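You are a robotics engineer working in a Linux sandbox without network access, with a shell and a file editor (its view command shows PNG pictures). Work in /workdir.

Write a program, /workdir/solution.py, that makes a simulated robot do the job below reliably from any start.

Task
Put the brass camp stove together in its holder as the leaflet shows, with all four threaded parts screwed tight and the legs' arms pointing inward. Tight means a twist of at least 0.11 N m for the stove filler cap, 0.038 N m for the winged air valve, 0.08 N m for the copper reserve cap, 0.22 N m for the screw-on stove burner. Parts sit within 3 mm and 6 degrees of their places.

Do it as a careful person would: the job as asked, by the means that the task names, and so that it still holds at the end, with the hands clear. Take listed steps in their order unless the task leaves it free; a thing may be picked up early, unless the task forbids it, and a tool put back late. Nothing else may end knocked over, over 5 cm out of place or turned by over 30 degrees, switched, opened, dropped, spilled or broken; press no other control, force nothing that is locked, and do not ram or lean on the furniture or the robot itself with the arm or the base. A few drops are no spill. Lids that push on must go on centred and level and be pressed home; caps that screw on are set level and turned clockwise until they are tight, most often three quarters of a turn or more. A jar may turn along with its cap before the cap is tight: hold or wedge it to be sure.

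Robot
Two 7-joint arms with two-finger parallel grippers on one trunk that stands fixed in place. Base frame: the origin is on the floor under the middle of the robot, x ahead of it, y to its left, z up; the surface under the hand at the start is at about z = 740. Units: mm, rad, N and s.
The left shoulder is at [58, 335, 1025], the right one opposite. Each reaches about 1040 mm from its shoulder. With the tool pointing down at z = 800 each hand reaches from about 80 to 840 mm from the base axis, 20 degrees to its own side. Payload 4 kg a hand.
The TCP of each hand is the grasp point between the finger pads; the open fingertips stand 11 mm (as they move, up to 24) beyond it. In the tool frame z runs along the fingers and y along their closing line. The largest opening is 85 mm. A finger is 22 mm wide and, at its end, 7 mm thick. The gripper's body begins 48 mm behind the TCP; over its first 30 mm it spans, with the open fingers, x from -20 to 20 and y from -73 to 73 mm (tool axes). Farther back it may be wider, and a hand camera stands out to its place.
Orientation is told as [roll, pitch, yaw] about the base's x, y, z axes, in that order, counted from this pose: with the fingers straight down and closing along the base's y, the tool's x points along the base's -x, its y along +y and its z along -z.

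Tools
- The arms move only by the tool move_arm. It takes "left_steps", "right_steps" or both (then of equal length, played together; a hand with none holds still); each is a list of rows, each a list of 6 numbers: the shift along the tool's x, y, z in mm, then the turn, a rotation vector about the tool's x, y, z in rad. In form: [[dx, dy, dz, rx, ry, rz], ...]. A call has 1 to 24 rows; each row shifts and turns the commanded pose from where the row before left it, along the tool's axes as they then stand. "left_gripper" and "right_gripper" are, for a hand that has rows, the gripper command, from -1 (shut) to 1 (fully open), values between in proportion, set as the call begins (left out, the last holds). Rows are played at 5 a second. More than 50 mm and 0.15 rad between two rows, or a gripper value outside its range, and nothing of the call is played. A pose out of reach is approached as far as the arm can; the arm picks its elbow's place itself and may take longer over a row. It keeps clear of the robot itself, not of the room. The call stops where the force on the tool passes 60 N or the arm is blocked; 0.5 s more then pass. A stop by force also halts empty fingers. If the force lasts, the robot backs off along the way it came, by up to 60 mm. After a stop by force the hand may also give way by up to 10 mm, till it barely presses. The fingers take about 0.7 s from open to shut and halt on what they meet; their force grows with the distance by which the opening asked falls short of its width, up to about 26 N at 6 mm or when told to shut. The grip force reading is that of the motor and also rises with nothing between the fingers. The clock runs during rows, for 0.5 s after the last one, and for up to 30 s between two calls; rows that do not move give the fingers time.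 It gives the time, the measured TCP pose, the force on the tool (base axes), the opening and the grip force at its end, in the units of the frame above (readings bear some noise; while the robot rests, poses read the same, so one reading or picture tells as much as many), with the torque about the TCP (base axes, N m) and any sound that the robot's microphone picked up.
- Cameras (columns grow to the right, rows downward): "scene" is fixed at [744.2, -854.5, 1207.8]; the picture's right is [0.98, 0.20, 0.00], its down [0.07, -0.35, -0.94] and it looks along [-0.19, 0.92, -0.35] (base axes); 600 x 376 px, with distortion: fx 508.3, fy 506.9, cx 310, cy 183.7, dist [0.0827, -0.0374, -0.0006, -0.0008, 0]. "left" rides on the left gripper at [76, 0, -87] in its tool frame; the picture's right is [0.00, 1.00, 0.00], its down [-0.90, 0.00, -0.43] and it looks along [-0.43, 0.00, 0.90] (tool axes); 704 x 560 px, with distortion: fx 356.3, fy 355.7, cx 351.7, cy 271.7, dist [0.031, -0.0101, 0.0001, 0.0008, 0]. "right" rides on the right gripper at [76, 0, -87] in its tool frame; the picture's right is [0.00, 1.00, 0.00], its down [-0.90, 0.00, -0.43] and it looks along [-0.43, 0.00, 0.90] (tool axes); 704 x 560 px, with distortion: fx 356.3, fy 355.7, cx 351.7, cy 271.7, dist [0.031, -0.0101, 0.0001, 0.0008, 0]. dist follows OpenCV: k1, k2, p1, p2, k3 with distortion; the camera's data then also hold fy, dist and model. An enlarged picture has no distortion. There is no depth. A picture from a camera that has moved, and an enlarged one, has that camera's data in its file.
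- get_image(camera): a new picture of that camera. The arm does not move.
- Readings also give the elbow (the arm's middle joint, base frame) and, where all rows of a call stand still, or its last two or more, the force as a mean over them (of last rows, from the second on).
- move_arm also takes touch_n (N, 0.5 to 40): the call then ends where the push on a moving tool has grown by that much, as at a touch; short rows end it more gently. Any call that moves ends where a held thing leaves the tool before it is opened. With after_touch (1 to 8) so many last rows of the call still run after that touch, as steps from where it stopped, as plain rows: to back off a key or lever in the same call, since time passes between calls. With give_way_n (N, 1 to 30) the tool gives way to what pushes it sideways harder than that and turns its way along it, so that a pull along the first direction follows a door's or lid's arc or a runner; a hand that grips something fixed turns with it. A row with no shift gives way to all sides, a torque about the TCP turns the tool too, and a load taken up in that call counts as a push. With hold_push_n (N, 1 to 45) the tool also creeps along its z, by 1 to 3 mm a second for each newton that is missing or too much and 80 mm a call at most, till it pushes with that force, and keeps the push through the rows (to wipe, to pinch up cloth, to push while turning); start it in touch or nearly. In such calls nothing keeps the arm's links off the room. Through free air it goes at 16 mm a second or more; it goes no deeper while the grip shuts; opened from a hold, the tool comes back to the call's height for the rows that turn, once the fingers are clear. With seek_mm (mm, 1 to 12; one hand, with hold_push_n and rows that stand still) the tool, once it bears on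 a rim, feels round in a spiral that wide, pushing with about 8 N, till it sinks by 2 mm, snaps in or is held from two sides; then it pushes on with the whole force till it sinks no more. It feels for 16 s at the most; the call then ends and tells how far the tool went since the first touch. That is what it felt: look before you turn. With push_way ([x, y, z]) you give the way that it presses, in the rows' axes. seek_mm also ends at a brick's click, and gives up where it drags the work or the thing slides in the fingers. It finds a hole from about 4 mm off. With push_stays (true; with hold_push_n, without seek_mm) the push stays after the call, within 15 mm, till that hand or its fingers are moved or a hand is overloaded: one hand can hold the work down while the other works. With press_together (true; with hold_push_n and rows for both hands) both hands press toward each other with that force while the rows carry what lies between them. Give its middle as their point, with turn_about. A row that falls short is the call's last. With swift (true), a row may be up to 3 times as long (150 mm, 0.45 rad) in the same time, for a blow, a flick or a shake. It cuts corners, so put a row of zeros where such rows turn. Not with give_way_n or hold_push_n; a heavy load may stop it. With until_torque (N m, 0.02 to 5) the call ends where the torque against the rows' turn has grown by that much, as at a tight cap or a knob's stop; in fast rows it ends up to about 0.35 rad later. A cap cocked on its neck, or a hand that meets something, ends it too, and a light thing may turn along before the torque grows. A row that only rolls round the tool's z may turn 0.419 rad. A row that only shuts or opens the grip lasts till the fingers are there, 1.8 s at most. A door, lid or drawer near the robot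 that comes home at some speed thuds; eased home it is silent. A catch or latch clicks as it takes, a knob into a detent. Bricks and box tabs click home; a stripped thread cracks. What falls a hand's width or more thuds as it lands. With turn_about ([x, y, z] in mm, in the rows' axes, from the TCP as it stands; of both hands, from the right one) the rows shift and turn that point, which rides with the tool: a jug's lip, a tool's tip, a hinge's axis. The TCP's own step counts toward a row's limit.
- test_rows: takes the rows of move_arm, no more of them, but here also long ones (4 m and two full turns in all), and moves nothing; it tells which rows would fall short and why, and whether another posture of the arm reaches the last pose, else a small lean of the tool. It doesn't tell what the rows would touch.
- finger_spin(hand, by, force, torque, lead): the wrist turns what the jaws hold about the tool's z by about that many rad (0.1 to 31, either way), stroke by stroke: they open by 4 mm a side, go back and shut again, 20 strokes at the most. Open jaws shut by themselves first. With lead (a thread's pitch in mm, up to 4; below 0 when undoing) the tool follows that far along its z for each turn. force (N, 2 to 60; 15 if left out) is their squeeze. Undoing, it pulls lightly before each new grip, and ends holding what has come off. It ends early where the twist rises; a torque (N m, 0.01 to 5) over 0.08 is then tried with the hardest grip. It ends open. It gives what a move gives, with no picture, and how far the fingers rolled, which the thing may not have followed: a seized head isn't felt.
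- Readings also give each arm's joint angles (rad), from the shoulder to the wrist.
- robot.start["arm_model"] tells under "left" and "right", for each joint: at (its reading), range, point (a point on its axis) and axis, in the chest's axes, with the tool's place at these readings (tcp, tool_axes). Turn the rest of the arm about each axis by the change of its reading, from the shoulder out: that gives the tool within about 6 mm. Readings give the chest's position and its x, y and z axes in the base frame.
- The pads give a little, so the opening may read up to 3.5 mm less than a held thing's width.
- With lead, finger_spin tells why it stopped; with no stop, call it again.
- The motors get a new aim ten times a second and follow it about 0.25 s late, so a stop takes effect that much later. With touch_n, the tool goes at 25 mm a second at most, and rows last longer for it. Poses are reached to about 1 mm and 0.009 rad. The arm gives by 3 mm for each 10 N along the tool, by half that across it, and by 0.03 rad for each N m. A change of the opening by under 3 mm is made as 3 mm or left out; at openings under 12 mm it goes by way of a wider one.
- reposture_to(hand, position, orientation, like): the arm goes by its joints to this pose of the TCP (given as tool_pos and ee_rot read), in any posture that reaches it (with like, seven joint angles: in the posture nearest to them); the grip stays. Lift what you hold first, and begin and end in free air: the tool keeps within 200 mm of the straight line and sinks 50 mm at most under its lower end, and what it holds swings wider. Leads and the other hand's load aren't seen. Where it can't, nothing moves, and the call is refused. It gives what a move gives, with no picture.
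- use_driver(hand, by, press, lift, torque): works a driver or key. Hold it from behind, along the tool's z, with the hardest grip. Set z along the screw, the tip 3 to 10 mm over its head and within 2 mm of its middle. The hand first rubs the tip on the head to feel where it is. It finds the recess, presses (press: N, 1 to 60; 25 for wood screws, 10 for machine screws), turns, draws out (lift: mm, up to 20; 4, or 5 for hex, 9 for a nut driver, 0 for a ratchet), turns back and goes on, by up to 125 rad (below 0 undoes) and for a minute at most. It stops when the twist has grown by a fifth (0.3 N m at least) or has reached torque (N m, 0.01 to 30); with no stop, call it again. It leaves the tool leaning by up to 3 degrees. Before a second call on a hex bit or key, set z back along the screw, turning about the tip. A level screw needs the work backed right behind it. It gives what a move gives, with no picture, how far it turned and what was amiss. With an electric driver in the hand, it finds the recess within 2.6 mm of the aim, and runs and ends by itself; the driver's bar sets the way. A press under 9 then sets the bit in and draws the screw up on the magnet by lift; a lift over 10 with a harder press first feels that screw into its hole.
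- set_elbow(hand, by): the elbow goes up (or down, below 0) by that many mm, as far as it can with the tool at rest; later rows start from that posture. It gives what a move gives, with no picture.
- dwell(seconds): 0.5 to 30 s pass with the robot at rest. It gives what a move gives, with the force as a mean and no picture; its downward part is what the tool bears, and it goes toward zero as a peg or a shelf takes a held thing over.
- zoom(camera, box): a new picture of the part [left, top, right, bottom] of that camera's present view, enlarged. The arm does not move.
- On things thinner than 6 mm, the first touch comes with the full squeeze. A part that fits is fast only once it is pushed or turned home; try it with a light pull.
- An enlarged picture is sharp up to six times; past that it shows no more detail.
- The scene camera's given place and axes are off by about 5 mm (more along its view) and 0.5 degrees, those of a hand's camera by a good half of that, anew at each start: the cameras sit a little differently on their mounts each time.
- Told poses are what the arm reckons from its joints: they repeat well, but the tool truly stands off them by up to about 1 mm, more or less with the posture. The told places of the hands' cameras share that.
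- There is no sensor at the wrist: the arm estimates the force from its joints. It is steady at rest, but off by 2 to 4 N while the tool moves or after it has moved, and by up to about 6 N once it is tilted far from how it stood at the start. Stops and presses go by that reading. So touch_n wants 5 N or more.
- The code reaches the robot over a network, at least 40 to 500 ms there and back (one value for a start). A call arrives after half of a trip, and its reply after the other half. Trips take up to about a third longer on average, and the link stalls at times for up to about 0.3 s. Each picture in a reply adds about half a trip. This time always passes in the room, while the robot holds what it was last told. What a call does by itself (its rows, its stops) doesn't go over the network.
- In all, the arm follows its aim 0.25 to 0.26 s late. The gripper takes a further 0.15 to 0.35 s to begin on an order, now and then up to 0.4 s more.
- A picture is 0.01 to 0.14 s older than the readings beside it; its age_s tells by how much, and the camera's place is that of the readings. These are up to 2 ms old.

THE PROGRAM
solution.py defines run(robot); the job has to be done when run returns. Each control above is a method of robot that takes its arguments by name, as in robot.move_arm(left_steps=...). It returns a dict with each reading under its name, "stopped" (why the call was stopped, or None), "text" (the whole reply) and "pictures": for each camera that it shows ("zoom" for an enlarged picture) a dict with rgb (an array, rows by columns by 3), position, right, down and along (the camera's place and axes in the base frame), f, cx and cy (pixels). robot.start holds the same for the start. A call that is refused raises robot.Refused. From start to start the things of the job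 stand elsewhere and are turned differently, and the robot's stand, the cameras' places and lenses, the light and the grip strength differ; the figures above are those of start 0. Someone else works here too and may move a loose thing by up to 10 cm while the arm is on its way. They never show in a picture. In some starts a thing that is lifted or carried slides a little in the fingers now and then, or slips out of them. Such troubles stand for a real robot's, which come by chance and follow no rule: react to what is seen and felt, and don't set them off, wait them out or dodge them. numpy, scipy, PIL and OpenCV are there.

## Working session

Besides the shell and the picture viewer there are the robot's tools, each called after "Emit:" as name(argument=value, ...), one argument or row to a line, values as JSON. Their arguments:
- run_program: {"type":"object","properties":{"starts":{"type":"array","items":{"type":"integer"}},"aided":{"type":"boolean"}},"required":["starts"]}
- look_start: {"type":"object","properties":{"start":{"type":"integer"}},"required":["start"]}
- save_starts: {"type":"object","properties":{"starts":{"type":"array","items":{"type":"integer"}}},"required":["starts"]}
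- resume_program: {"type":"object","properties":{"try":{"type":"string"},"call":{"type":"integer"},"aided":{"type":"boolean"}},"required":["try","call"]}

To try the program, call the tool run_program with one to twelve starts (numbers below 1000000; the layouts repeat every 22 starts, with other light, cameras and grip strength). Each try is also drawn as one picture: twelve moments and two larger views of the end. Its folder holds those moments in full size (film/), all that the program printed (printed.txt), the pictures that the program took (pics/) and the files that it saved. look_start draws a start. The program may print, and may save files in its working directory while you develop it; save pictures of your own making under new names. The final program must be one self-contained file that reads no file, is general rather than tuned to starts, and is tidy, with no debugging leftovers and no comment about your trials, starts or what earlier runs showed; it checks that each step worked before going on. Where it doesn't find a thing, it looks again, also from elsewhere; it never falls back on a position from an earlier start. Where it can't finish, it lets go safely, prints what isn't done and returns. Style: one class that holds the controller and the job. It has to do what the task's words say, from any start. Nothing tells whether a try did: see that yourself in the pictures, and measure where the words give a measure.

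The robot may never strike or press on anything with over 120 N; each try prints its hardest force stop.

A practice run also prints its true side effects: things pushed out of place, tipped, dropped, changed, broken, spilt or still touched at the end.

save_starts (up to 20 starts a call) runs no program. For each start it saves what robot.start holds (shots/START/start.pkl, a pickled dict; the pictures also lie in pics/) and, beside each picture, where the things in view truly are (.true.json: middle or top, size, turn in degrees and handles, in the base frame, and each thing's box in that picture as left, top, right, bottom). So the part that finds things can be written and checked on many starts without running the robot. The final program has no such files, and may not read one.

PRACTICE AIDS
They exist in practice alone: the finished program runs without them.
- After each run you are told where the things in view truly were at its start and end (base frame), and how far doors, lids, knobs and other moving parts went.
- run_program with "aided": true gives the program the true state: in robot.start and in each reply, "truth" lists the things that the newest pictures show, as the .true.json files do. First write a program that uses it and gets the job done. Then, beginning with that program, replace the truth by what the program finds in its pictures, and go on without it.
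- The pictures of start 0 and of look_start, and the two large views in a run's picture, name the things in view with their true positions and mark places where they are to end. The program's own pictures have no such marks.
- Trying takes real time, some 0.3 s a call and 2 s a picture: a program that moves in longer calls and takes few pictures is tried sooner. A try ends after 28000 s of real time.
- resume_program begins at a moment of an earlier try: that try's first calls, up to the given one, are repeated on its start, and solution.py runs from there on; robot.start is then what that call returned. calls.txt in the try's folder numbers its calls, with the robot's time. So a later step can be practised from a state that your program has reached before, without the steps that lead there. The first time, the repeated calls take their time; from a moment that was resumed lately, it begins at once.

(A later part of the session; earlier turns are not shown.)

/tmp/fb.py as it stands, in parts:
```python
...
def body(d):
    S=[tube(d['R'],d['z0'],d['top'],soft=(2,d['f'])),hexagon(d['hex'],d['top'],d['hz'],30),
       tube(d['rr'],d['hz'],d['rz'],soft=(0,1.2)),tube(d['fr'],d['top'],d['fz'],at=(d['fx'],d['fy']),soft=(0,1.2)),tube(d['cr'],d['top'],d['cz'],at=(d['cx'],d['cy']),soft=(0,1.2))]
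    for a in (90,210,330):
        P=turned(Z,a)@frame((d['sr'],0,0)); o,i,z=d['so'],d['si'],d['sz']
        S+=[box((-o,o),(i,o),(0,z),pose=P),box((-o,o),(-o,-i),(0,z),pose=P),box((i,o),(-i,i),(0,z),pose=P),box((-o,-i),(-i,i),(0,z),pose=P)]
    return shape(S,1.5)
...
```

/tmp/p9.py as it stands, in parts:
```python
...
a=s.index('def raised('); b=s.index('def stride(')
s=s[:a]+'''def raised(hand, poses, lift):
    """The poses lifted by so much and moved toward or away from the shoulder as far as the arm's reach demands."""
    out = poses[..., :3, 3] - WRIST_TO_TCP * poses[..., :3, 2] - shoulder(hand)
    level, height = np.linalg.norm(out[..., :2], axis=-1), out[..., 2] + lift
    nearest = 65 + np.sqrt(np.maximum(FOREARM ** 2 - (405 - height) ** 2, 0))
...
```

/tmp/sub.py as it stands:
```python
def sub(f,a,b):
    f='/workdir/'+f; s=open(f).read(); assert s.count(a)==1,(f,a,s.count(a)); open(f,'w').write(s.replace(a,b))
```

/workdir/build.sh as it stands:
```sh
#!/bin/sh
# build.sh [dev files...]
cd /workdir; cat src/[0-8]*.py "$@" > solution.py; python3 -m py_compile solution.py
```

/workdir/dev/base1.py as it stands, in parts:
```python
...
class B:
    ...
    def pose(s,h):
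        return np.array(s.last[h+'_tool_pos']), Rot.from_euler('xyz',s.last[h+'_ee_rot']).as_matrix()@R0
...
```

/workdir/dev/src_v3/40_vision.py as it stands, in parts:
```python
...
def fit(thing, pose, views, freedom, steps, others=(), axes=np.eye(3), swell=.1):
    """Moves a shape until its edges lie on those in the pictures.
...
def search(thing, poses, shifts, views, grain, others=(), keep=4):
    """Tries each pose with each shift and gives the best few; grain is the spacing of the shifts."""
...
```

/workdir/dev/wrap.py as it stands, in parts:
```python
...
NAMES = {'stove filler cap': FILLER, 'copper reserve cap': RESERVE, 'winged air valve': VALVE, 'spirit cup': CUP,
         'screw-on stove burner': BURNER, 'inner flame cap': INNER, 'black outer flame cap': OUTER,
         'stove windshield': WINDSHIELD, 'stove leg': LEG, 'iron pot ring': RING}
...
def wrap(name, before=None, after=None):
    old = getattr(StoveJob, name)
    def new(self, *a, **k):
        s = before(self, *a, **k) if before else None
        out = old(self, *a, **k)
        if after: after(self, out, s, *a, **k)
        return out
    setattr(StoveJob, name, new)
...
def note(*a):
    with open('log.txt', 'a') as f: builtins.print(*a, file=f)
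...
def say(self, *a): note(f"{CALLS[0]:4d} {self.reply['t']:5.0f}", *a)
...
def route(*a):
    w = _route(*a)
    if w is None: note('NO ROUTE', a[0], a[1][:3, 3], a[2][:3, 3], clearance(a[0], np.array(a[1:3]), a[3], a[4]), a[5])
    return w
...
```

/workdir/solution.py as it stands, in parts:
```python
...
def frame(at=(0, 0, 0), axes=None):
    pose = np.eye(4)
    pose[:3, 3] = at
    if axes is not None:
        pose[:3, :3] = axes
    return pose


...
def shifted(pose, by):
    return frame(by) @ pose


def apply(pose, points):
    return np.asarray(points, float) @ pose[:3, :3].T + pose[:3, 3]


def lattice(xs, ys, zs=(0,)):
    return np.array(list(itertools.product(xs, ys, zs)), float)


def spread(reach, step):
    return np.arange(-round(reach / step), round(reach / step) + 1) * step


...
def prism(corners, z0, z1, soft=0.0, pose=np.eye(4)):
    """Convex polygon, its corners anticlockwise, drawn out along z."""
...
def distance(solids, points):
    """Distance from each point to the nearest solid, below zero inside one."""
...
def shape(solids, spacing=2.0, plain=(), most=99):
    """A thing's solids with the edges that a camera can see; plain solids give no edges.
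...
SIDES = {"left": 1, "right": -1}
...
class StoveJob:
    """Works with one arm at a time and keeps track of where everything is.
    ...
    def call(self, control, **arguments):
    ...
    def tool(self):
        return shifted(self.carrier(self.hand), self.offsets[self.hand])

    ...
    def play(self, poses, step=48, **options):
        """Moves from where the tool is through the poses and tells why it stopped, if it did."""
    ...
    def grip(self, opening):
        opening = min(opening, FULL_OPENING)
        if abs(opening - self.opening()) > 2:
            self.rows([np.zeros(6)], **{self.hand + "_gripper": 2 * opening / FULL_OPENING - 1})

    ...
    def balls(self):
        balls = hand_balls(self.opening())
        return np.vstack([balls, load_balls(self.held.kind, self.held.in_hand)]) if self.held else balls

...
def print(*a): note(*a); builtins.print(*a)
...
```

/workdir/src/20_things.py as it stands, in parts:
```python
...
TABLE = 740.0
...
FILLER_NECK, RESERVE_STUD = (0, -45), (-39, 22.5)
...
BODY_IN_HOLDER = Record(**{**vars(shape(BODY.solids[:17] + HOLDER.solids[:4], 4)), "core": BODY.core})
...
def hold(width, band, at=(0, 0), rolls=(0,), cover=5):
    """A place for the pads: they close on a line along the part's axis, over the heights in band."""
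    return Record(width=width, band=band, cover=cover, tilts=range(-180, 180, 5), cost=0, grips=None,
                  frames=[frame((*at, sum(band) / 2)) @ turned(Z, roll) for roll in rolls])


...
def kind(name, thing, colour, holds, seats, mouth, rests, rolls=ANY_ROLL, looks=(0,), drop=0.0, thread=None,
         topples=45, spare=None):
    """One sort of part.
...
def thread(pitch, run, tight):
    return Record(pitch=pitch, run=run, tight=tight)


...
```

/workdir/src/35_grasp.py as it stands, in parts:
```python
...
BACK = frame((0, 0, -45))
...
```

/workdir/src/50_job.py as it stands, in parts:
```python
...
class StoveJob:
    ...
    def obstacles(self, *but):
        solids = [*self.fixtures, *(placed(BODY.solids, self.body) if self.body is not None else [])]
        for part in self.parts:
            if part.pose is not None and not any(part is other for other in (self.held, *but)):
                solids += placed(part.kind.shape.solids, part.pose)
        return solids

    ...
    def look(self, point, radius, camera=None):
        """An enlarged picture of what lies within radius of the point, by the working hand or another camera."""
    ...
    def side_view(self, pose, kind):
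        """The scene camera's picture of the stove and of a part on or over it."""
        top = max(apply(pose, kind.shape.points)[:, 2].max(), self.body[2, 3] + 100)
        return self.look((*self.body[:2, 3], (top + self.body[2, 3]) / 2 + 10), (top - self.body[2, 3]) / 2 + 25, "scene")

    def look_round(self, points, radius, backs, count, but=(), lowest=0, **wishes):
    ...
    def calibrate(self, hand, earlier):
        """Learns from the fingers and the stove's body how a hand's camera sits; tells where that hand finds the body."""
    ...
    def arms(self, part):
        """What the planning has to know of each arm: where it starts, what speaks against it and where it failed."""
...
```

```bash
cd /workdir; awk 'length > 120 {print FILENAME":"FNR": "length": "$0}' src/*.py; cat /tmp/sub.py; echo ----; cat dev/wrap.py; echo ----; cat dev/resume.py; python3 -m pyflakes --version 2>&1 | head -1; ls runs | tail -20
```

```text
src/20_things.py:97: 126:              [hold(24.6, (11, 20), rolls=(90,), cover=4)], [frame((*FILLER_NECK, 82.2))], 89.8, [(114, 90), (0, 0), (180, 0)],
src/35_grasp.py:71: 123:     for moved, least in ((poses, .7), (poses @ BACK, 5), (shifted(poses, Z * site.rise), 2), (shifted(poses, Z * 4), 1.2)):
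src/40_vision.py:427: 122:     return [prism(cells[spatial.ConvexHull(cells).vertices], TABLE, TABLE + 130) for cells in patches if len(cells) > 200]
src/40_vision.py:460: 121:             best.promise = best.score * lure[at] ** .5 * (distance(filled, apply(best.pose, kind.shape.core)) > 0).mean()
src/50_job.py:146: 122:         return self.look((*self.body[:2, 3], (top + self.body[2, 3]) / 2 + 10), (top - self.body[2, 3]) / 2 + 25, "scene")
src/50_job.py:179: 122:         """Learns from the fingers and the stove's body how a hand's camera sits; tells where that hand finds the body."""
src/50_job.py:193: 122:         seen = search(BODY_IN_HOLDER, [self.body], lattice(spread(30, 2), spread(30, 2)) @ view.pose[:3, :3].T, [view], 2)
src/50_job.py:216: 122:         bodies = {hand: self.calibrate(hand, [view for view in views if view.camera == hand]) for hand in reversed(SIDES)}
src/50_job.py:270: 121:             part.pose = found.pose = fit(kind.shape, found.pose, views, (1, 1, 2, 2, 2, 2), (1, .6, .4, .3), others).pose
src/50_job.py:334: 125:             arms.append(Record(hand=hand, start=start, failures=failures, extra=8 * (hand != self.hand) + 4 * len(failures)))
src/50_job.py:359: 121:         found = fit(kind.shape, part.pose, [view], (2, 2, .6, .3, .3, 2 * (len(kind.rolls) < 7 or part.pose[2, 2] < .9)),
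src/50_job.py:599: 122:                 if kind.thread and (aside < 8 if screwed else aside < 2.8 and above < kind.thread.run + 2.5 and tilt < 6):
src/50_job.py:620: 121:                 found = fit(part.kind.shape, part.pose, views, (1, 1, .5, 1, 1, 1.5), (.8, .5, .4), self.obstacles(part))
def sub(f,a,b):
    f='/workdir/'+f; s=open(f).read(); assert s.count(a)==1,(f,a,s.count(a)); open(f,'w').write(s.replace(a,b))
----


# ================= development only
import re, pickle, time, traceback, base64, zlib
np.set_printoptions(precision=1, suppress=True, linewidth=200)
LOG = []; STATES = {}; RESUME = None; VERBOSE = False
NAMES = {'stove filler cap': FILLER, 'copper reserve cap': RESERVE, 'winged air valve': VALVE, 'spirit cup': CUP,
         'screw-on stove burner': BURNER, 'inner flame cap': INNER, 'black outer flame cap': OUTER,
         'stove windshield': WINDSHIELD, 'stove leg': LEG, 'iron pot ring': RING}
CALLS = [0]; TAG = ['']; T0 = time.time()
def wrap(name, before=None, after=None):
    old = getattr(StoveJob, name)
    def new(self, *a, **k):
        s = before(self, *a, **k) if before else None
        out = old(self, *a, **k)
        if after: after(self, out, s, *a, **k)
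        return out
    setattr(StoveJob, name, new)
def rv(a, b): return np.degrees(turn_between(a, b))
import builtins
def note(*a):
    with open('log.txt', 'a') as f: builtins.print(*a, file=f)
def print(*a): note(*a); builtins.print(*a)
def say(self, *a): note(f"{CALLS[0]:4d} {self.reply['t']:5.0f}", *a)
def _count(self, *a, **k): CALLS[0] += 1
def _called(self, out, s, control, **a):
    h = self.hand; opts = {k: v for k, v in a.items() if not k.endswith('steps') and k not in ('box', 'camera', 'push_way')}
    extra = [l for l in self.reply['text'].split('\n') if any(w in l for w in ('sound', 'felt', 'rolled', 'went', 'crack', 'thud', 'heard'))]
    if out or extra or VERBOSE or 'hold_push_n' in a or 'until_torque' in a or a.get('touch_n') == 5:
        say(self, '  ', *[f'{k[:5]}={v}' for k, v in opts.items()], self.tool()[:3, 3], 'F', np.array(self.reply[h + '_wrist_force']), 'Mz', self.reply[h + '_moment'][2], 'gap', self.opening(), re.sub(r'stopped in row (\d+) \(\w+ hand\): (.{0,24}).*', r'r\1 \2', out or ''), *[x[-40:] for x in extra])
wrap('call', _count, _called)
def _snapped(self, v, s, cam, box):
    LOG.append(dict(tag=TAG[0], call=CALLS[0], camera=cam, hand=self.hand, tool=self.tool(), opening=self.opening(), mount=self.mounts[cam], offset=self.offsets[cam], white=self.whites[cam], body=self.body,
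                    held=self.held and (self.held.kind.name, self.held.in_hand), parts=[p.pose for p in self.parts], joints=self.reply[self.hand + '_joint angles']))
wrap('snap', None, _snapped)
def state(self):
    return dict(hand=self.hand, aim=self.aim, mounts=dict(self.mounts), offsets=dict(self.offsets), whites=dict(self.whites), body=self.body, fixtures=[vars(s) for s in self.fixtures], marks=self.marks, taken_at=self.taken_at,
                lenses={h: dict(f=l.f, centre=l.centre, size=l.size) for h, l in self.lenses.items()},
                held=[i for i, p in enumerate(self.parts) if p is self.held], parts=[{k: v for k, v in vars(p).items() if k != 'kind'} for p in self.parts])
def _locate(self, part):
    STATES[CALLS[0]] = state(self); TAG[0] = part.kind.name; flush()
    say(self, '==', part.kind.name, f'real {time.time() - T0:.0f}')
    if self.reply['t'] > TIME_LIMIT: raise LookupError('TIME')
wrap('locate', _locate)
def _inspected(self, f, s, part, pose):
    old = part.pose; part.pose = f.pose; m = np.array(self.misfit(part)); part.pose = old
    say(self, ' found' if f.score > .4 else ' WEAK', self.hand[0], f.pose[:3, 3], f'tilt {angle(f.pose[:3, 2], Z):.1f}', *(['misfit', m] if m[0] < 15 else [f'moved {gap_between(pose, f.pose):.0f}']), LASTFIT)
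wrap('inspect', None, _inspected)
LASTFIT = []
_closest = closest_fit
def closest_fit(kind, pose, views, others):
    f = _closest(kind, pose, views, others); LASTFIT[:] = [len(views), *(round(float(x), 2) for x in (f.score, f.share, f.tint)), *([] if f.sure else ['unsure'])]; return f
_hunt = hunt
def hunt(kind, *a):
    F = _hunt(kind, *a); note('hunt', kind.name, [(apply(f.pose, kind.shape.middle).round().astype(int).tolist(), round(float(f.promise), 2)) for f in F[:2]]); return F
_large = find_large
def find_large(thing, colour, *a):
    F = _large(thing, colour, *a); note('large', colour, F[0].pose[:2, 3], f'{heading(F[0].pose[:3, 0]):.0f} {F[0].score:.2f}'); return F
wrap('calibrate', lambda self, h, e: TAG.__setitem__(0, 'cal'), lambda self, b, s, h, e: say(self, 'cal', h, b[:3, 3], (np.linalg.inv(CAMERA) @ self.mounts[h])[:3, 3], rv(CAMERA, self.mounts[h]), LASTSHARE))
LASTSHARE = []
_cal = calibrate
def calibrate(views, body, m):
    out = _cal(views, body, m); LASTSHARE[:] = [round(fit(BODY, out[0], [v], (.01,) * 6, (.4,)).share, 2) for v in views]; return out
wrap('straighten', lambda self, p: say(self, ' STRAIGHTEN'))
SETBACKS = [0]
def _recovered(self, o, s):
    SETBACKS[0] += 1
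    if SETBACKS[0] == STOP_AT_SETBACK: raise LookupError('SETBACKS')
wrap('recover', lambda self: say(self, ' RECOVER', self.opening(), self.reply[self.hand + '_grasp_force']), _recovered)
wrap('review', lambda self: TAG.__setitem__(0, 'review'), lambda self, o, s: say(self, 'review', [np.array(self.misfit(p)) for p in self.parts[7:]]))
def _planned(self, p, s, *a):
    if p is None: return say(self, ' no plan')
    G = np.linalg.inv(p.place) @ p.end
    say(self, f" plan {p.hand[0]} {'seat' if p.goal.final else p.place[:3, 3]} {angle(p.place[:3, 2], Z):.0f} cost {p.cost:.0f} w {p.width:.0f} gap {p.gap} lean {angle(-p.tool[:3, 2], Z):.0f}/{angle(-p.end[:3, 2], Z):.0f} tip {apply(G, [0, 0, fingertip(p.width)])} {time.time() - s:.0f}s")
wrap('plan', lambda *a: time.time(), _planned)
wrap('reach_for', lambda self, part, *a: part.pose, lambda self, t, s, part, *a: say(self, ' reach: part moved', (part.pose - s)[:3, 3], 'err', (self.tool() - t)[:3, 3]))
wrap('pick', None, lambda self, o, s, part, m: say(self, ' picked', self.opening()))
wrap('refit_held', lambda self, v: self.held.in_hand, lambda self, f, s, v: say(self, ' held', (self.held.in_hand - s)[:3, 3], np.degrees(Rotation.from_matrix(self.held.in_hand[:3, :3] @ s[:3, :3].T).as_rotvec()), f'{f.share:.2f} {f.count}'))
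wrap('refit_body', lambda self, v: self.body, lambda self, f, s, v: say(self, ' body', (self.body - s)[:3, 3], f'{rv(s, self.body)[2]:.1f} {f.share:.2f} {f.count}'))
wrap('let_go', lambda self, o: self.held and say(self, ' let go at', (np.linalg.inv(self.body) @ self.tool() @ self.held.in_hand)[:3, 3]))
MZ = []
wrap('twist', None, lambda self, o, s, *a, **k: MZ.append(self.reply[self.hand + '_moment'][2]))
wrap('twist_borne', lambda *a: MZ.clear(), lambda self, o, s, k, n, idle: say(self, f' borne {o:.2f} idle {idle} open {self.wrist_moment()}', MZ[-6:], len(MZ)))
wrap('screw', None, lambda self, o, s, p: say(self, ' tight?', o))
wrap('unwind', lambda self: say(self, 'UNWIND', self.reply['stopped'], self.reply[self.hand + '_joint angles']))
_route = route
def route(*a):
    w = _route(*a)
    if w is None: note('NO ROUTE', a[0], a[1][:3, 3], a[2][:3, 3], clearance(a[0], np.array(a[1:3]), a[3], a[4]), a[5])
    return w
def flush():
    pickle.dump(LOG, open('log.pkl', 'wb')); pickle.dump(STATES, open('states.pkl', 'wb'))
def restore(robot):
    call, S = pickle.loads(zlib.decompress(base64.b64decode(RESUME))); CALLS[0] = call
    job = StoveJob.__new__(StoveJob); job.robot, job.reply, job.still, job.held = robot, dict(robot.start), False, None
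    job.parts = [Record(kind=kind, tight=True, lain=[], seat=kind.seats[ORDER[:i].count(kind)]) for i, kind in enumerate(ORDER)]
    for k, v in S.items():
        if k not in ('parts', 'held', 'fixtures'): setattr(job, k, v)
    job.fixtures = [Record(**s) for s in S['fixtures']]; job.lenses = {h: Record(**l) for h, l in S['lenses'].items()}
    for p, d in zip(job.parts, S['parts']): vars(p).update(d)
    if 'FIX' in globals(): FIX(job)
    return job
TAG[0] = 'over'; UNTIL = 12; STOP_AT_SETBACK = 8; TIME_LIMIT = 3200
_mount = StoveJob.mount
def mount(self, part):
    if not part.done:
        if [p is part for p in self.parts].index(True) >= UNTIL: raise LookupError('UNTIL')
        _mount(self, part)
StoveJob.mount = mount
def run(robot):
    try:
        if RESUME and robot.start['t'] > 1: job = restore(robot); job.survey = lambda: None
        else: job = StoveJob(robot)
        job.run()
    except Exception:
        print(traceback.format_exc())
    flush(); print('calls', CALLS[0], 'real', round(time.time() - T0), 'sim', job.reply['t'])
----
"""resume.py RUN CALL [extra python]: writes dev/r.py with the state embedded."""
import sys,pickle,zlib,base64
S=pickle.load(open(f'/workdir/runs/{sys.argv[1]}/states.pkl','rb')); c=int(sys.argv[2])
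open('/workdir/dev/r.py','w').write(f"RESUME = {base64.b64encode(zlib.compress(pickle.dumps((c,S[c])))).decode()!r}\n"+'\n'.join(sys.argv[3:])+'\n')
python3.13: No module named pyflakes
025_start35
025_start36
025_start7
026_start35
027_start35
028_start19
029_start19
030_start19
031_start44
031_start45
031_start46
031_start47
031_start48
031_start49
031_start50
031_start52
031_start53
031_start54
031_start56
031_start57
```

```bash
cd /workdir; cp -r src dev/src_v4; cp /tmp/sub.py dev/sub.py; cat > /tmp/e1.py <<'EOF'
import sys; sys.path.insert(0,'/tmp')
from sub import sub
sub('src/20_things.py','''             [hold(24.6, (11, 20), rolls=(90,), cover=4)], [frame((*FILLER_NECK, 82.2))], 89.8, [(114, 90), (0, 0), (180, 0)],
             rolls=(0, 180), looks=(0, 45, 90, 135), thread=thread(1.0, 3.2, .038), topples=30,
''','''             [hold(24.6, (11, 20), rolls=(90,), cover=4)], [frame((*FILLER_NECK, 82.2))], 89.8,
             [(114, 90), (0, 0), (180, 0)],
             rolls=(0, 180), looks=(0, 45, 90, 135), thread=thread(1.0, 3.2, .038), topples=30,
''')
sub('src/35_grasp.py','''    for moved, least in ((poses, .7), (poses @ BACK, 5), (shifted(poses, Z * site.rise), 2), (shifted(poses, Z * 4), 1.2)):
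''','''    stages = (poses, .7), (poses @ BACK, 5), (shifted(poses, Z * site.rise), 2), (shifted(poses, Z * 4), 1.2)
    for moved, least in stages:
''')
sub('src/40_vision.py','''    return [prism(cells[spatial.ConvexHull(cells).vertices], TABLE, TABLE + 130) for cells in patches if len(cells) > 200]
''','''    return [prism(cells[spatial.ConvexHull(cells).vertices], TABLE, TABLE + 130)
            for cells in patches if len(cells) > 200]
''')
sub('src/40_vision.py','''            best.promise = best.score * lure[at] ** .5 * (distance(filled, apply(best.pose, kind.shape.core)) > 0).mean()
''','''            in_the_open = (distance(filled, apply(best.pose, kind.shape.core)) > 0).mean()
            best.promise = best.score * lure[at] ** .5 * in_the_open
''')
sub('src/50_job.py','''        top = max(apply(pose, kind.shape.points)[:, 2].max(), self.body[2, 3] + 100)
        return self.look((*self.body[:2, 3], (top + self.body[2, 3]) / 2 + 10), (top - self.body[2, 3]) / 2 + 25, "scene")
''','''        half = max(apply(pose, kind.shape.points)[:, 2].max() - self.body[2, 3], 100) / 2
        return self.look(self.body[:3, 3] + Z * (half + 10), half + 25, "scene")
''')
sub('src/50_job.py','''"""Learns from the fingers and the stove's body how a hand's camera sits; tells where that hand finds the body."""''',
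 '''"""Learns from the fingers and the body how a hand's camera sits; tells where that hand finds the body."""''')
sub('src/50_job.py','''        seen = search(BODY_IN_HOLDER, [self.body], lattice(spread(30, 2), spread(30, 2)) @ view.pose[:3, :3].T, [view], 2)
''','''        shifts = lattice(spread(30, 2), spread(30, 2)) @ view.pose[:3, :3].T
        seen = search(BODY_IN_HOLDER, [self.body], shifts, [view], 2)
''')
sub('src/50_job.py','''        bodies = {hand: self.calibrate(hand, [view for view in views if view.camera == hand]) for hand in reversed(SIDES)}
''','''        bodies = {hand: self.calibrate(hand, [view for view in views if view.camera == hand])
                  for hand in reversed(SIDES)}
''')
sub('src/50_job.py','''            part.pose = found.pose = fit(kind.shape, found.pose, views, (1, 1, 2, 2, 2, 2), (1, .6, .4, .3), others).pose
''','''            refined = fit(kind.shape, found.pose, views, (1, 1, 2, 2, 2, 2), (1, .6, .4, .3), others)
            part.pose = found.pose = refined.pose
''')
sub('src/50_job.py','''            arms.append(Record(hand=hand, start=start, failures=failures, extra=8 * (hand != self.hand) + 4 * len(failures)))
''','''            extra = 8 * (hand != self.hand) + 4 * len(failures)
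            arms.append(Record(hand=hand, start=start, failures=failures, extra=extra))
''')
sub('src/50_job.py','''        found = fit(kind.shape, part.pose, [view], (2, 2, .6, .3, .3, 2 * (len(kind.rolls) < 7 or part.pose[2, 2] < .9)),
                    (1.2, .8, .5, .3, .25), self.obstacles(part))
''','''        turn_shows = len(kind.rolls) < 7 or part.pose[2, 2] < .9
        found = fit(kind.shape, part.pose, [view], (2, 2, .6, .3, .3, 2 * turn_shows), (1.2, .8, .5, .3, .25),
                    self.obstacles(part))
''')
sub('src/50_job.py','''                if kind.thread and (aside < 8 if screwed else aside < 2.8 and above < kind.thread.run + 2.5 and tilt < 6):
''','''                set_level = kind.thread and aside < 2.8 and above < kind.thread.run + 2.5 and tilt < 6
                if set_level or screwed and aside < 8:
''')
sub('src/50_job.py','''                found = fit(part.kind.shape, part.pose, views, (1, 1, .5, 1, 1, 1.5), (.8, .5, .4), self.obstacles(part))
''','''                others = self.obstacles(part)
                found = fit(part.kind.shape, part.pose, views, (1, 1, .5, 1, 1, 1.5), (.8, .5, .4), others)
''')
EOF
python3 /tmp/e1.py; awk 'length > 120 {print FILENAME":"FNR": "length": "$0}' src/*.py; ./build.sh; python3 - <<'EOF'
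import ast,re
s=open('/workdir/solution.py').read(); t=ast.parse(s)
names=[]
for n in ast.walk(t):
    if isinstance(n,(ast.FunctionDef,ast.ClassDef)): names.append(n.name)
for n in t.body:
    if isinstance(n,ast.Assign):
        for x in ast.walk(n.targets[0]):
            if isinstance(x,ast.Name): names.append(x.id)
for n in names:
    if len(re.findall(r'\b'+n+r'\b',s))<2: print('unused',n)
# unused locals / args
for f in ast.walk(t):
    if isinstance(f,ast.FunctionDef):
        st={x.id for x in ast.walk(f) if isinstance(x,ast.Name) and isinstance(x.ctx,ast.Store)}|{a.arg for a in f.args.args}
        ld={x.id for x in ast.walk(f) if isinstance(x,ast.Name) and isinstance(x.ctx,ast.Load)}
        if st-ld-{'_','self'}: print(f.name,st-ld-{'_','self'})
print(len(s.split('\n')))
EOF
cat dev/simleg.py; cat dev/lg; dev/lg 030_start19 800 900 | head -60
```

```text
unused __init__
1917
exec(open('/workdir/dev/sim.py').read().split("if __name__")[0])
def scatter_leg(job,p,rng):
    while True:
        old=p.pose; scatter(job,p,rng)
        if p.pose[2,2]<.5: return
        p.pose=old
for a in sys.argv[1:]:
    s,seed=map(int,a.split(':')); job=layout(s); rng=np.random.default_rng([s,seed])
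    for p in job.parts[:8]: p.pose=job.body@p.seat; p.done=True
    for p in job.parts[8:11]:
        scatter_leg(job,p,rng); at=p.pose; out,ok=do(job,p); p.done=True
        print(a,apply(at,Z*70).round(),round(heading(at[:3,2])),'+' if at[2,1]>0 else '-',out[12:150],ok,flush=True)
#!/bin/sh
# lg RUN FROM TO : log lines between calls
awk -v a=$2 -v b=$3 '{ if ($1 ~ /^[0-9]+$/) c=$1; if (c>=a && c<=b) print }' /workdir/runs/$1/log.txt | grep -v -E '^ *[0-9]+ +[0-9]+  body \[' | cut -c1-170
 805  1544 == leg real 0
 811  1553  found r [318.8 138.  752.7] tilt 2.5 moved 1 [2, 0.68, 0.73, 0.9]
 811  1553  plan l seat 0 cost 23 w 6 gap 6 lean 3/0 tip [  0.   0. 100.] 6s
 814  1569    W [323.3 143.6 921.6] lean 2.6 gap 18.0 [0.9 1.5 0.3] [([434.0, 187.0, 756.0], -43.0, 0)] ([331.0, 150.0, 820.0], 2)
 817  1573    W [324.2 143.1 906.3] lean 2.4 gap 18.0 [ 0.4  1.3 -0.7] [([434.0, 187.0, 756.0], -43.0, 0)] ([331.0, 150.0, 820.0], 2)
 818  1576    W [322.  141.3 876.2] lean 2.8 gap 18.0 [0.6 1.8 1.7] [([434.0, 187.0, 756.0], -43.0, 0)] ([331.0, 150.0, 820.0], 2)
 819  1577    W [323.2 142.4 876.4] lean 2.8 gap 18.0 [0.6 1.6 1.5] [([434.0, 187.0, 756.0], -43.0, 0)] ([331.0, 150.0, 820.0], 2)
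 820  1579    W [323.1 142.3 876.4] lean 2.4 gap 18.0 [0.7 1.7 1.8] [([434.0, 187.0, 756.0], -43.0, 0)] ([331.0, 150.0, 820.0], 2)
 821  1580    W [322.1 142.1 876.5] lean 2.4 gap 18.0 [1.2 1.7 1.3] [([434.0, 187.0, 756.0], -43.0, 0)] ([331.0, 150.0, 820.0], 2)
 821  1580  reach: part moved [-0.2  0.3 -0.1] err [-0.6 -0.1  0. ]
 822  1583    W [322.1 142.2 876.4] lean 2.7 gap 6.4 [1.1 1.4 1.4] [([434.0, 187.0, 756.0], -43.0, 0)] ([331.0, 150.0, 820.0], 3)
 823  1584    W [319.  138.5 877. ] lean 0.3 gap 6.4 [0.6 2.7 0.9] [([434.0, 187.0, 756.0], -43.0, 0)] ([328.0, 148.0, 821.0], 0)
 824  1586    W [318.5 138.3 876.7] lean 0.3 gap 6.4 [0.7 2.7 0.5] [([434.0, 187.0, 756.0], -43.0, 0)] ([329.0, 148.0, 821.0], 0)
 825  1587    W [318.6 138.2 876.6] lean 0.3 gap 6.4 [1.  2.8 0.6] [([434.0, 187.0, 756.0], -43.0, 0)] ([328.0, 148.0, 820.0], 0)
 826  1590    W [318.  138.2 909. ] lean 0.3 gap 6.4 [ 0.2  0.4 -1.7] [([434.0, 187.0, 756.0], -43.0, 0)] ([328.0, 148.0, 853.0], 0)
 826  1590  picked 6.4
 827  1596    W [482.3 121.8 962.2] lean 2.7 gap 6.4 [ 0.1  2.  -1.9] [([434.0, 187.0, 756.0], -43.0, 0)] ([469.0, 131.0, 907.0], 3)
 828  1601    W [616.4 107.2 941. ] lean 0.1 gap 6.4 [1.1 2.2 0.2] [([434.0, 187.0, 756.0], -43.0, 0)] ([606.0, 97.0, 885.0], 0)
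 831  1603  held [ 0.6 -0.  -0.7] [-0.   0.1  0.5] 0.70 296
 836  1613    touch=5 [616.  105.9 907.3] F [-0.2  1.5  1.4] Mz 0.22 gap 6.4 r16 the force on the tool ch
 836  1613  let go at [-0.5 71.1 34.3]
 838  1616 == leg real 75
 845  1623  found l [615.8 106.6 783.2] tilt 1.1 misfit [ 1.  -0.3  1.1  0.1] [2, 0.67, 0.72, 0.86]
 845  1623 == leg real 81
 851  1633  found l [355.4 103.7 753.4] tilt 2.7 moved 1 [2, 0.69, 0.75, 0.9]
 851  1633  plan l seat 0 cost 22 w 6 gap 6 lean 3/0 tip [ -0.   0. 100.] 0s
 854  1648    W [361.  110.2 921.6] lean 2.8 gap 18.8 [ 0.1  1.7 -0.4] [([434.0, 187.0, 756.0], -43.0, 0)] ([367.0, 116.0, 820.0], 3)
 857  1651    W [360.1 108.8 906.1] lean 2.8 gap 18.8 [-1.2  1.5 -0.3] [([434.0, 187.0, 756.0], -43.0, 0)] ([367.0, 116.0, 820.0], 3)
 858  1654    W [358.6 108.1 876.6] lean 2.8 gap 18.8 [ 0.1  1.3 -0.7] [([434.0, 187.0, 756.0], -43.0, 0)] ([367.0, 116.0, 820.0], 3)
 859  1656    W [358.7 108.  877. ] lean 2.8 gap 18.8 [ 0.1  1.4 -0.5] [([434.0, 187.0, 756.0], -43.0, 0)] ([367.0, 116.0, 820.0], 3)
 860  1658    W [358.9 108.  875.8] lean 2.9 gap 18.8 [ 0.4  1.2 -1.1] [([434.0, 187.0, 756.0], -43.0, 0)] ([367.0, 116.0, 820.0], 3)
 861  1659    W [358.9 107.5 877. ] lean 2.8 gap 18.8 [ 0.1  0.5 -0.6] [([434.0, 187.0, 756.0], -43.0, 0)] ([367.0, 116.0, 820.0], 3)
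 861  1659  reach: part moved [-1.  -0.  -0.2] err [ 0.1 -0.5  0.6]
 862  1661    W [359.  107.5 876.9] lean 2.8 gap 6.4 [ 0.1  0.5 -0.8] [([434.0, 187.0, 756.0], -43.0, 0)] ([367.0, 116.0, 820.0], 3)
 863  1663    W [354.7 104.3 877. ] lean 0.1 gap 6.4 [ 1.5  1.4 -1.8] [([434.0, 187.0, 756.0], -43.0, 0)] ([365.0, 114.0, 821.0], 0)
 864  1665    W [354.5 103.3 876.9] lean 0.2 gap 6.4 [ 1.3  2.4 -1.3] [([434.0, 187.0, 756.0], -43.0, 0)] ([365.0, 114.0, 821.0], 0)
 865  1666    W [354.1 104.2 876.9] lean 0.3 gap 6.4 [ 0.8  1.5 -1.4] [([434.0, 187.0, 756.0], -43.0, 0)] ([365.0, 115.0, 821.0], 1)
 866  1668    W [354.3 104.5 909.1] lean 0.4 gap 6.4 [ 0.7  0.5 -3.1] [([434.0, 187.0, 756.0], -43.0, 0)] ([365.0, 115.0, 853.0], 1)
 866  1668  picked 6.4
 867  1674    W [496.7  74.9 942.1] lean 0.2 gap 6.4 [-0.1  2.8 -0.2] [([434.0, 187.0, 756.0], -43.0, 0)] ([511.0, 71.0, 886.0], 0)
 870  1676  held [-0.2  0.1 -0.6] [-0.2 -0.3  0.8] 0.66 295
 875  1686    touch=5 [496.9  75.4 907.8] F [ 0.2  3.3 -1.1] Mz 0.32 gap 6.4 r15 the force on the tool ch
 875  1686  let go at [-61.  -35.8  34.1]
 877  1688 == leg real 144
 884  1697  found l [496.3  75.  783.4] tilt 0.8 misfit [ 0.8 -0.1  0.8  0.3] [2, 0.67, 0.72, 0.81]
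 884  1697 == leg real 151
 890  1706  found l [391.2  69.3 753.2] tilt 2.8 moved 1 [2, 0.72, 0.77, 0.91]
 890  1706  plan l seat 0 cost 13 w 6 gap 6 lean 3/0 tip [ -0.  -0. 100.] 0s
 891  1709    W [397.7  75.  920.9] lean 2.8 gap 18.8 [-0.4  2.6  1.1] [([434.0, 187.0, 756.0], -43.0, 0)] ([404.0, 82.0, 820.0], 3)
 894  1712    W [397.3  74.9 906.9] lean 3.1 gap 18.8 [0.3 2.  1.3] [([434.0, 187.0, 756.0], -43.0, 0)] ([404.0, 82.0, 820.0], 3)
 895  1715    W [395.5  73.1 876.3] lean 3.1 gap 18.8 [1.  1.6 0.3] [([434.0, 187.0, 756.0], -43.0, 0)] ([404.0, 82.0, 820.0], 3)
 896  1717    W [396.5  74.3 876.7] lean 2.7 gap 18.8 [ 0.7  2.  -0.3] [([434.0, 187.0, 756.0], -43.0, 0)] ([404.0, 82.0, 820.0], 3)
 897  1718    W [395.6  74.3 876.7] lean 3.0 gap 18.8 [ 0.2  2.  -0.9] [([434.0, 187.0, 756.0], -43.0, 0)] ([404.0, 82.0, 820.0], 3)
 898  1720    W [395.8  74.1 876.4] lean 3.1 gap 18.8 [ 0.4  2.1 -0.9] [([434.0, 187.0, 756.0], -43.0, 0)] ([404.0, 82.0, 820.0], 3)
 898  1720  reach: part moved [ 0.1  0.2 -0.1] err [-0.1  0.1 -0. ]
 899  1722    W [395.8  74.1 876.3] lean 3.4 gap 6.4 [ 0.5  1.9 -0.7] [([434.0, 187.0, 756.0], -43.0, 0)] ([404.0, 82.0, 820.0], 3)
 900  1724    W [391.8  69.5 876. ] lean 0.3 gap 6.4 [1.1 2.4 0. ] [([434.0, 187.0, 756.0], -43.0, 0)] ([402.0, 79.0, 821.0], 0)
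```

```bash
cd /workdir; cat > dev/laydown.py <<'EOF'

# practice only: lets a part go once over the table, to try out picking it up from there
LAID = []
_put_on = StoveJob.put_on
def put_on(self, move):
    part = self.held
    if part.kind in LAY_KINDS and not any(part is p for p in LAID):
        LAID.append(part)
        goal = shifted(move.end, Z * move.goal.rise)
        way = route(self.hand, self.tool(), goal, self.balls(), self.obstacles(), True)
        self.play(way[:max(1, int(len(way) * LAY_AT[len(LAID) % len(LAY_AT)]))])
        say(self, ' LAYDOWN', (self.tool() @ part.in_hand)[:3, 3])
        self.grip(part.width + 22); self.call('dwell', seconds=1); self.grip(0)
    return _put_on(self, move)
StoveJob.put_on = put_on
def _truth(self, part):
    for t in self.reply.get('truth') or []:
        if NAMES.get(t.get('name')) is part.kind: note('   truth', str(t)[:230])
wrap('plan', _truth)
EOF
python3 dev/resume.py 025_start19 805 'LAY_KINDS=[LEG]; LAY_AT=[.3,.5,.6]; TIME_LIMIT=4000; STOP_AT_SETBACK=14; UNTIL=11'; ./build.sh dev/wrap.py dev/laydown.py dev/r.py; tail -3 solution.py | cut -c1-200
```

```text
wrap('plan', _truth)
RESUME = 'eJzs3Hk8Vev/8H8zSSWk0mAoojKVZIp3ZhkjEpJ5nufZ3oZIhkQqmlHmKEWl7GaJRhWaNCiilCQN6r6ua3daj0/f07nPuT+f+3d/f4/H1x9H69mLtfa+1nCtvfeJxrHNiMFCvkwl2ePzpTM5vJwD3PIzOUO8Pb3C8jPZnb398zOFA8L9g6LlNrgGhrjL+Y
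LAY_KINDS=[LEG]; LAY_AT=[.3,.5,.6]; TIME_LIMIT=4000; STOP_AT_SETBACK=14; UNTIL=11
```

Emit:
resume_program(
  try="025_start19",
  call=805,
  aided=true,
)

```text
start 19: the program ran to its end; ended at 1957 s after 151 calls; force stops 0; side effects: none; picture: runs/032_start19/film.png
truly, at the start (base frame, mm): spirit cup middle [410.0, 160.0, 758.0], turned 57.0 degrees; inner flame cap middle [845.0, -94.0, 749.0], turned 81.0 degrees; black outer flame cap middle [588.0, -233.0, 752.0], turned -50.0 degrees; stove windshield middle [435.0, -30.0, 775.0], turned 47.0 degrees; stove leg middle [331.0, 150.0, 820.0], turned -133.0 degrees; stove leg middle [367.0, 116.0, 820.0], turned -133.0 degrees; stove leg middle [404.0, 82.0, 820.0], turned -133.0 degrees; iron pot ring middle [496.0, 253.0, 768.0], turned -43.0 degrees; stove filler cap middle [489.0, -151.0, 751.0], turned -176.0 degrees; winged air valve middle [553.0, -206.0, 746.0], turned -43.0 degrees; copper reserve cap middle [761.0, 28.0, 761.0], turned 40.0 degrees; screw-on stove burner middle [630.0, -106.0, 769.0], turned 100.0 degrees; brass stove body middle [575.0, 57.0, 796.0], turned -45.0 degrees; stove frame board middle [434.0, 187.0, 756.0], turned -43.0 degrees; stove leaflet middle [754.0, 318.0, 873.0], turned -42.0 degrees; stove burner board middle [681.0, -79.0, 751.0], turned -43.0 degrees
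truly, at the end (base frame, mm): spirit cup middle [565.0, 55.0, 833.0], turned -3.0 degrees; black outer flame cap middle [565.0, 56.0, 882.0], turned -20.0 degrees; stove windshield middle [565.0, 56.0, 850.0], turned 77.0 degrees; stove leg middle [408.0, 179.0, 757.0], turned -48.0 degrees; stove leg middle [367.0, 116.0, 820.0], turned -133.0 degrees; stove leg middle [404.0, 82.0, 820.0], turned -133.0 degrees; iron pot ring middle [496.0, 253.0, 768.0], turned -43.0 degrees; stove filler cap middle [534.0, 24.0, 828.0], turned -174.0 degrees; winged air valve middle [534.0, 24.0, 842.0], turned -151.0 degrees; light switch rocker middle [802.0, 660.0, 1193.0], turned to 7.0 degrees (shut -7.0, open 7.0); stove frame board middle [434.0, 187.0, 756.0], turned -43.0 degrees; stove leaflet middle [757.0, 325.0, 873.0], turned -43.0 degrees
truly, parts that move: light switch rocker turns from -7 (shut) to 7 (open) degrees: 7 at the start, 7 to 7 on the way, 7 at the end; door lever turns from 0 (shut) to 40 (open) degrees: -0 at the start, -0 to -0 on the way, -0 at the end
Setback with the leg: it slipped in the fingers.
Stopped: the leg was not found.
Not done: seating the leg, seating the leg, seating the leg, seating the pot ring.
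calls 956 real 402 sim 1956.6
```

```bash
cd /workdir; cut -c1-200 runs/032_start19/log.txt; cat dev/pv.py; ls runs/032_start19/pics | wc -l
```

```text
 805  1544 == leg real 0
 811  1553  found r [318.8 138.1 753. ] tilt 2.5 moved 1 [2, 0.68, 0.74, 0.9]
   truth {'name': 'stove leg', 'centre': [331.0, 150.0, 820.0], 'size': [36.0, 7.0, 137.0], 'yaw': -133.0, 'tilt': 2, 'foot_top_z': [751.0, 889.0]}
   truth {'name': 'stove leg', 'centre': [367.0, 116.0, 820.0], 'size': [36.0, 7.0, 137.0], 'yaw': -133.0, 'tilt': 2, 'foot_top_z': [751.0, 889.0]}
   truth {'name': 'stove leg', 'centre': [404.0, 82.0, 820.0], 'size': [36.0, 7.0, 137.0], 'yaw': -133.0, 'tilt': 2, 'foot_top_z': [751.0, 889.0]}
 811  1553  plan l seat 0 cost 23 w 6 gap 6 lean 3/0 tip [  0.   0. 100.] 6s
 821  1578  reach: part moved [-0.6 -0.1 -0.1] err [-0.5  0.1 -0. ]
 826  1584  picked 6.4
 827  1592  LAYDOWN [454.8 127.1 835.3]
 828  1594    left_=-0.33177022274325907 [460.  122.7 959.7] F [ 0.2  2.  -1.4] Mz 0.16 gap 28.8  heard: thud
Setback with the leg: it slipped in the fingers.
 830  1597  RECOVER 0.0 32.0
 832  1600 == leg real 49
hunt leg [([632, 254, 752], 0.4), ([276, 4, 810], 0.27)]
 850  1657  WEAK l [573.6 215.9 754.1] tilt 89.3 moved 138 [3, 0.17, 0.18, 0.96]
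 859  1682  WEAK l [239.   23.3 849.3] tilt 131.5 moved 115 [3, 0.16, 0.17, 0.97]
 868  1705  WEAK l [294.6 168.4 827.6] tilt 112.3 moved 109 [3, 0.15, 0.16, 0.96]
 878  1739  WEAK l [618.2 326.6 743.3] tilt 88.1 moved 109 [3, 0.29, 0.31, 0.97]
hunt leg [([437, 144, 759], 0.28), ([502, 422, 743], 0.22)]
 925  1860  WEAK r [394.9 194.7 762.9] tilt 92.5 moved 13 [3, 0.2, 0.21, 0.89]
 935  1889  WEAK l [454.8 373.8 741.6] tilt 90.5 moved 3 [3, 0.2, 0.22, 0.96]
 945  1917  WEAK l [229.4 149.  741.4] tilt 90.3 moved 15 [3, 0.19, 0.22, 0.9]
 955  1947  WEAK l [584.  -69.3 748.2] tilt 88.3 moved 7 [3, 0.3, 0.4, 0.81]
Stopped: the leg was not found.
 955  1947  RECOVER 12.0 0.2
Not done: seating the leg, seating the leg, seating the leg, seating the pot ring.
calls 956 real 402 sim 1956.6
"""pv.py RUN FROM TO [cols w] : tile pictures between calls, with the believed outline"""
exec(open('/workdir/dev/lib.py').read())
a,b=int(sys.argv[2]),int(sys.argv[3]); cols=int(sys.argv[4]) if len(sys.argv)>4 else 4; w=int(sys.argv[5]) if len(sys.argv)>5 else 400
V=run_views('/workdir/runs/'+sys.argv[1],lambda l:a<=l['call']<=b,True)
ims=[]
for v in V:
    im=rgb_of(v).copy(); cv2.putText(im,f"{v.log['call']} {v.camera}",(8,34),0,1.1,(0,255,255),2); ims.append(im)
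save('/tmp/a.png',tile(ims,cols,w)); print(len(ims))
86
```

View /workdir/runs/032_start19/film.png

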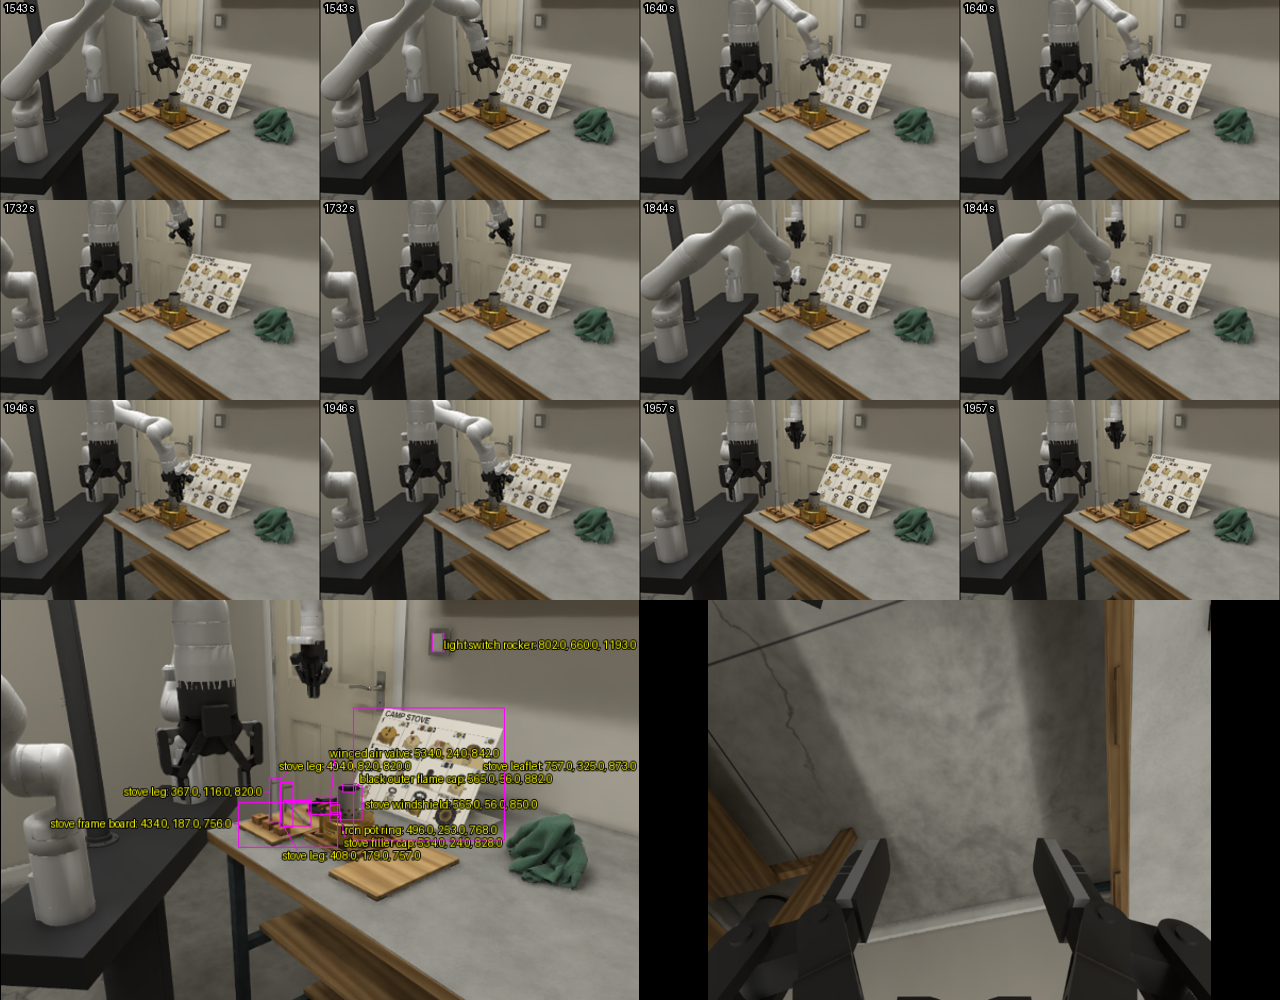

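```bash
cd /workdir; export OMP_NUM_THREADS=1 OPENBLAS_NUM_THREADS=1; cat dev/lib.py; python3 dev/pv.py 032_start19 832 925 5 320; ls runs/032_start19 runs/030_start19; grep -h leaflet runs/030_start19/*.txt runs/029_start19/*.txt | cut -c1-200 | head
```

```text
import glob,pickle,json,sys,time
for _f in sorted(glob.glob('/workdir/src/[0-8]*.py')): exec(compile(open(_f).read(),_f,'exec'))
np.set_printoptions(precision=2,suppress=True,linewidth=170)
def load(f): return pickle.load(open(f,'rb'))
def rgb_of(view): return (255*np.clip((np.exp(view.levels[0])-20)/255,0,1)**.7).astype(np.uint8)
def draw(view,P,col=(0,255,255),im=None):
    if im is None: im=rgb_of(view).copy()
    for u,v in project(view,P):
        if abs(u)<3000 and abs(v)<3000: cv2.circle(im,(int(u*16),int(v*16)),12,col,-1,cv2.LINE_AA,4)
    return im
def save(f,im): cv2.imwrite(f,im[...,::-1])
def tile(ims,cols,w):
    h=int(w*.8); ims=[cv2.resize(i,(w,h),interpolation=cv2.INTER_AREA) for i in ims]; ims+=[0*ims[0]]*(-len(ims)%cols)
    return np.vstack([np.hstack(ims[i:i+cols]) for i in range(0,len(ims),cols)])
def truths(s):
    T=[]
    for c in ['scene','left','right']:
        for t in json.load(open(f'/workdir/shots/{s}/pics/000_{c}.true.json'))['things']:
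            if not any(t['name']==u['name'] and t['centre']==u['centre'] for u in T): T.append(t)
    return T
NAMES = {'stove filler cap': FILLER, 'copper reserve cap': RESERVE, 'winged air valve': VALVE, 'spirit cup': CUP,
         'screw-on stove burner': BURNER, 'inner flame cap': INNER, 'black outer flame cap': OUTER,
         'stove windshield': WINDSHIELD, 'stove leg': LEG, 'iron pot ring': RING}
RUNS={s:f'/workdir/runs/011_start{s}' for s in (1,5,7,11,13,14,15,16)}; RUNS[0]='/workdir/runs/010_start0'
def picture(f):
    j=json.load(open(f[:-4]+'.json')); j={k:(np.array(v) if isinstance(v,list) else v) for k,v in j.items()}
    j['rgb']=cv2.imread(f)[...,::-1].copy(); return j
def run_views(d,keep=lambda l:True,mounted=False):
    L=load(d+'/log.pkl'); F=sorted(glob.glob(d+'/pics/*_zoom.png'),key=lambda f:int(f.split('/')[-1].split('_')[0]))[-len(L):]; out=[]
    for i,(l,f) in enumerate(zip(L,F)):
        l['index']=i
        if keep(l):
            v=make_view(picture(f),placed(hand_solids(l['opening']),l['tool'])); v.camera=v.hand=l.get('camera',l['hand'])
            v.told=v.pose; v.carrier=shifted(l['tool'],-l['offset']) if v.camera!='scene' else np.eye(4)
            if mounted: v.pose=shifted(v.told if abs(l['mount'][:3,3]).max()<60 else v.carrier,l['offset'])@l['mount']; v.white=l['white']
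            v.tag=l['tag']; v.tool=l['tool']; v.log=l; out.append(v)
    return out
def start_views(d):
    return [make_view(picture(f'{d}/pics/000_{c}.png')) for c in ('scene','left','right')]
CAL=load('/workdir/dev/cal.pkl')
def calibrated(s,keep):
    V=run_views(RUNS[s],keep)
    for v in V: v.pose=v.told@CAL[s][1][v.hand]
    return V
def true_fixtures(s):
    out=placed(BODY.solids+HOLDER.solids,CAL[s][0])
    for t in load(RUNS[s]+'/truth.pkl'):
        P=frame((*t['centre'][:2],TABLE))@turned(Z,t['yaw']); k={'stove leaflet':LEAFLET,'stove frame board':RACK,'stove burner board':BOARD}.get(t['name'])
        if k: out+=placed(k.solids+(BOARD_FITTINGS.solids if k is BOARD else RACK_FITTINGS.solids if k is RACK else []),P)
    return out
def whiten(V,body):
    ring=apply(body,[(r*np.cos(a),r*np.sin(a),-9) for r in (130,160,190) for a in np.arange(0,6.28,.1)])
    for h in set(v.hand for v in V):
        W=[v for v in V if v.hand==h]
        for v in W: v.white=np.zeros(3)
        w=greyest(np.vstack([colours(v,ring,2)[shows(v,ring,placed(BODY.solids[:1],body))] for v in W]))
        for v in W: v.white=w
def job_at(run,call=None,tool=None):
    """A job object in the state that a run had at a call."""
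    SS=load(f'/workdir/runs/{run}/states.pkl'); call=max(c for c in SS if call is None or c<=call); S=SS[call]
    job=StoveJob.__new__(StoveJob); job.held=None; job.call_no=call
    job.parts=[Record(kind=kind,lain=[],seat=kind.seats[ORDER[:i].count(kind)]) for i,kind in enumerate(ORDER)]
    for k,v in S.items():
        if k not in ('parts','held','fixtures'): setattr(job,k,v)
    job.fixtures=[Record(**s) for s in S['fixtures']]
    for p,d in zip(job.parts,S['parts']): vars(p).update({k:v for k,v in d.items() if k!='seat'})
    L=[l for l in load(f'/workdir/runs/{run}/log.pkl') if l['call']<=call and l['hand']==job.hand]
    job._tool=L[-1]['tool']; job._open=L[-1]['opening']; job.tool=lambda:job._tool; job.opening=lambda:job._open
    return job
30
runs/030_start19:
calls.txt
film
film.png
log.pkl
log.txt
pics
printed.txt
solution.py
states.pkl

runs/032_start19:
calls.txt
film
film.png
log.pkl
log.txt
pics
printed.txt
solution.py
states.pkl
```

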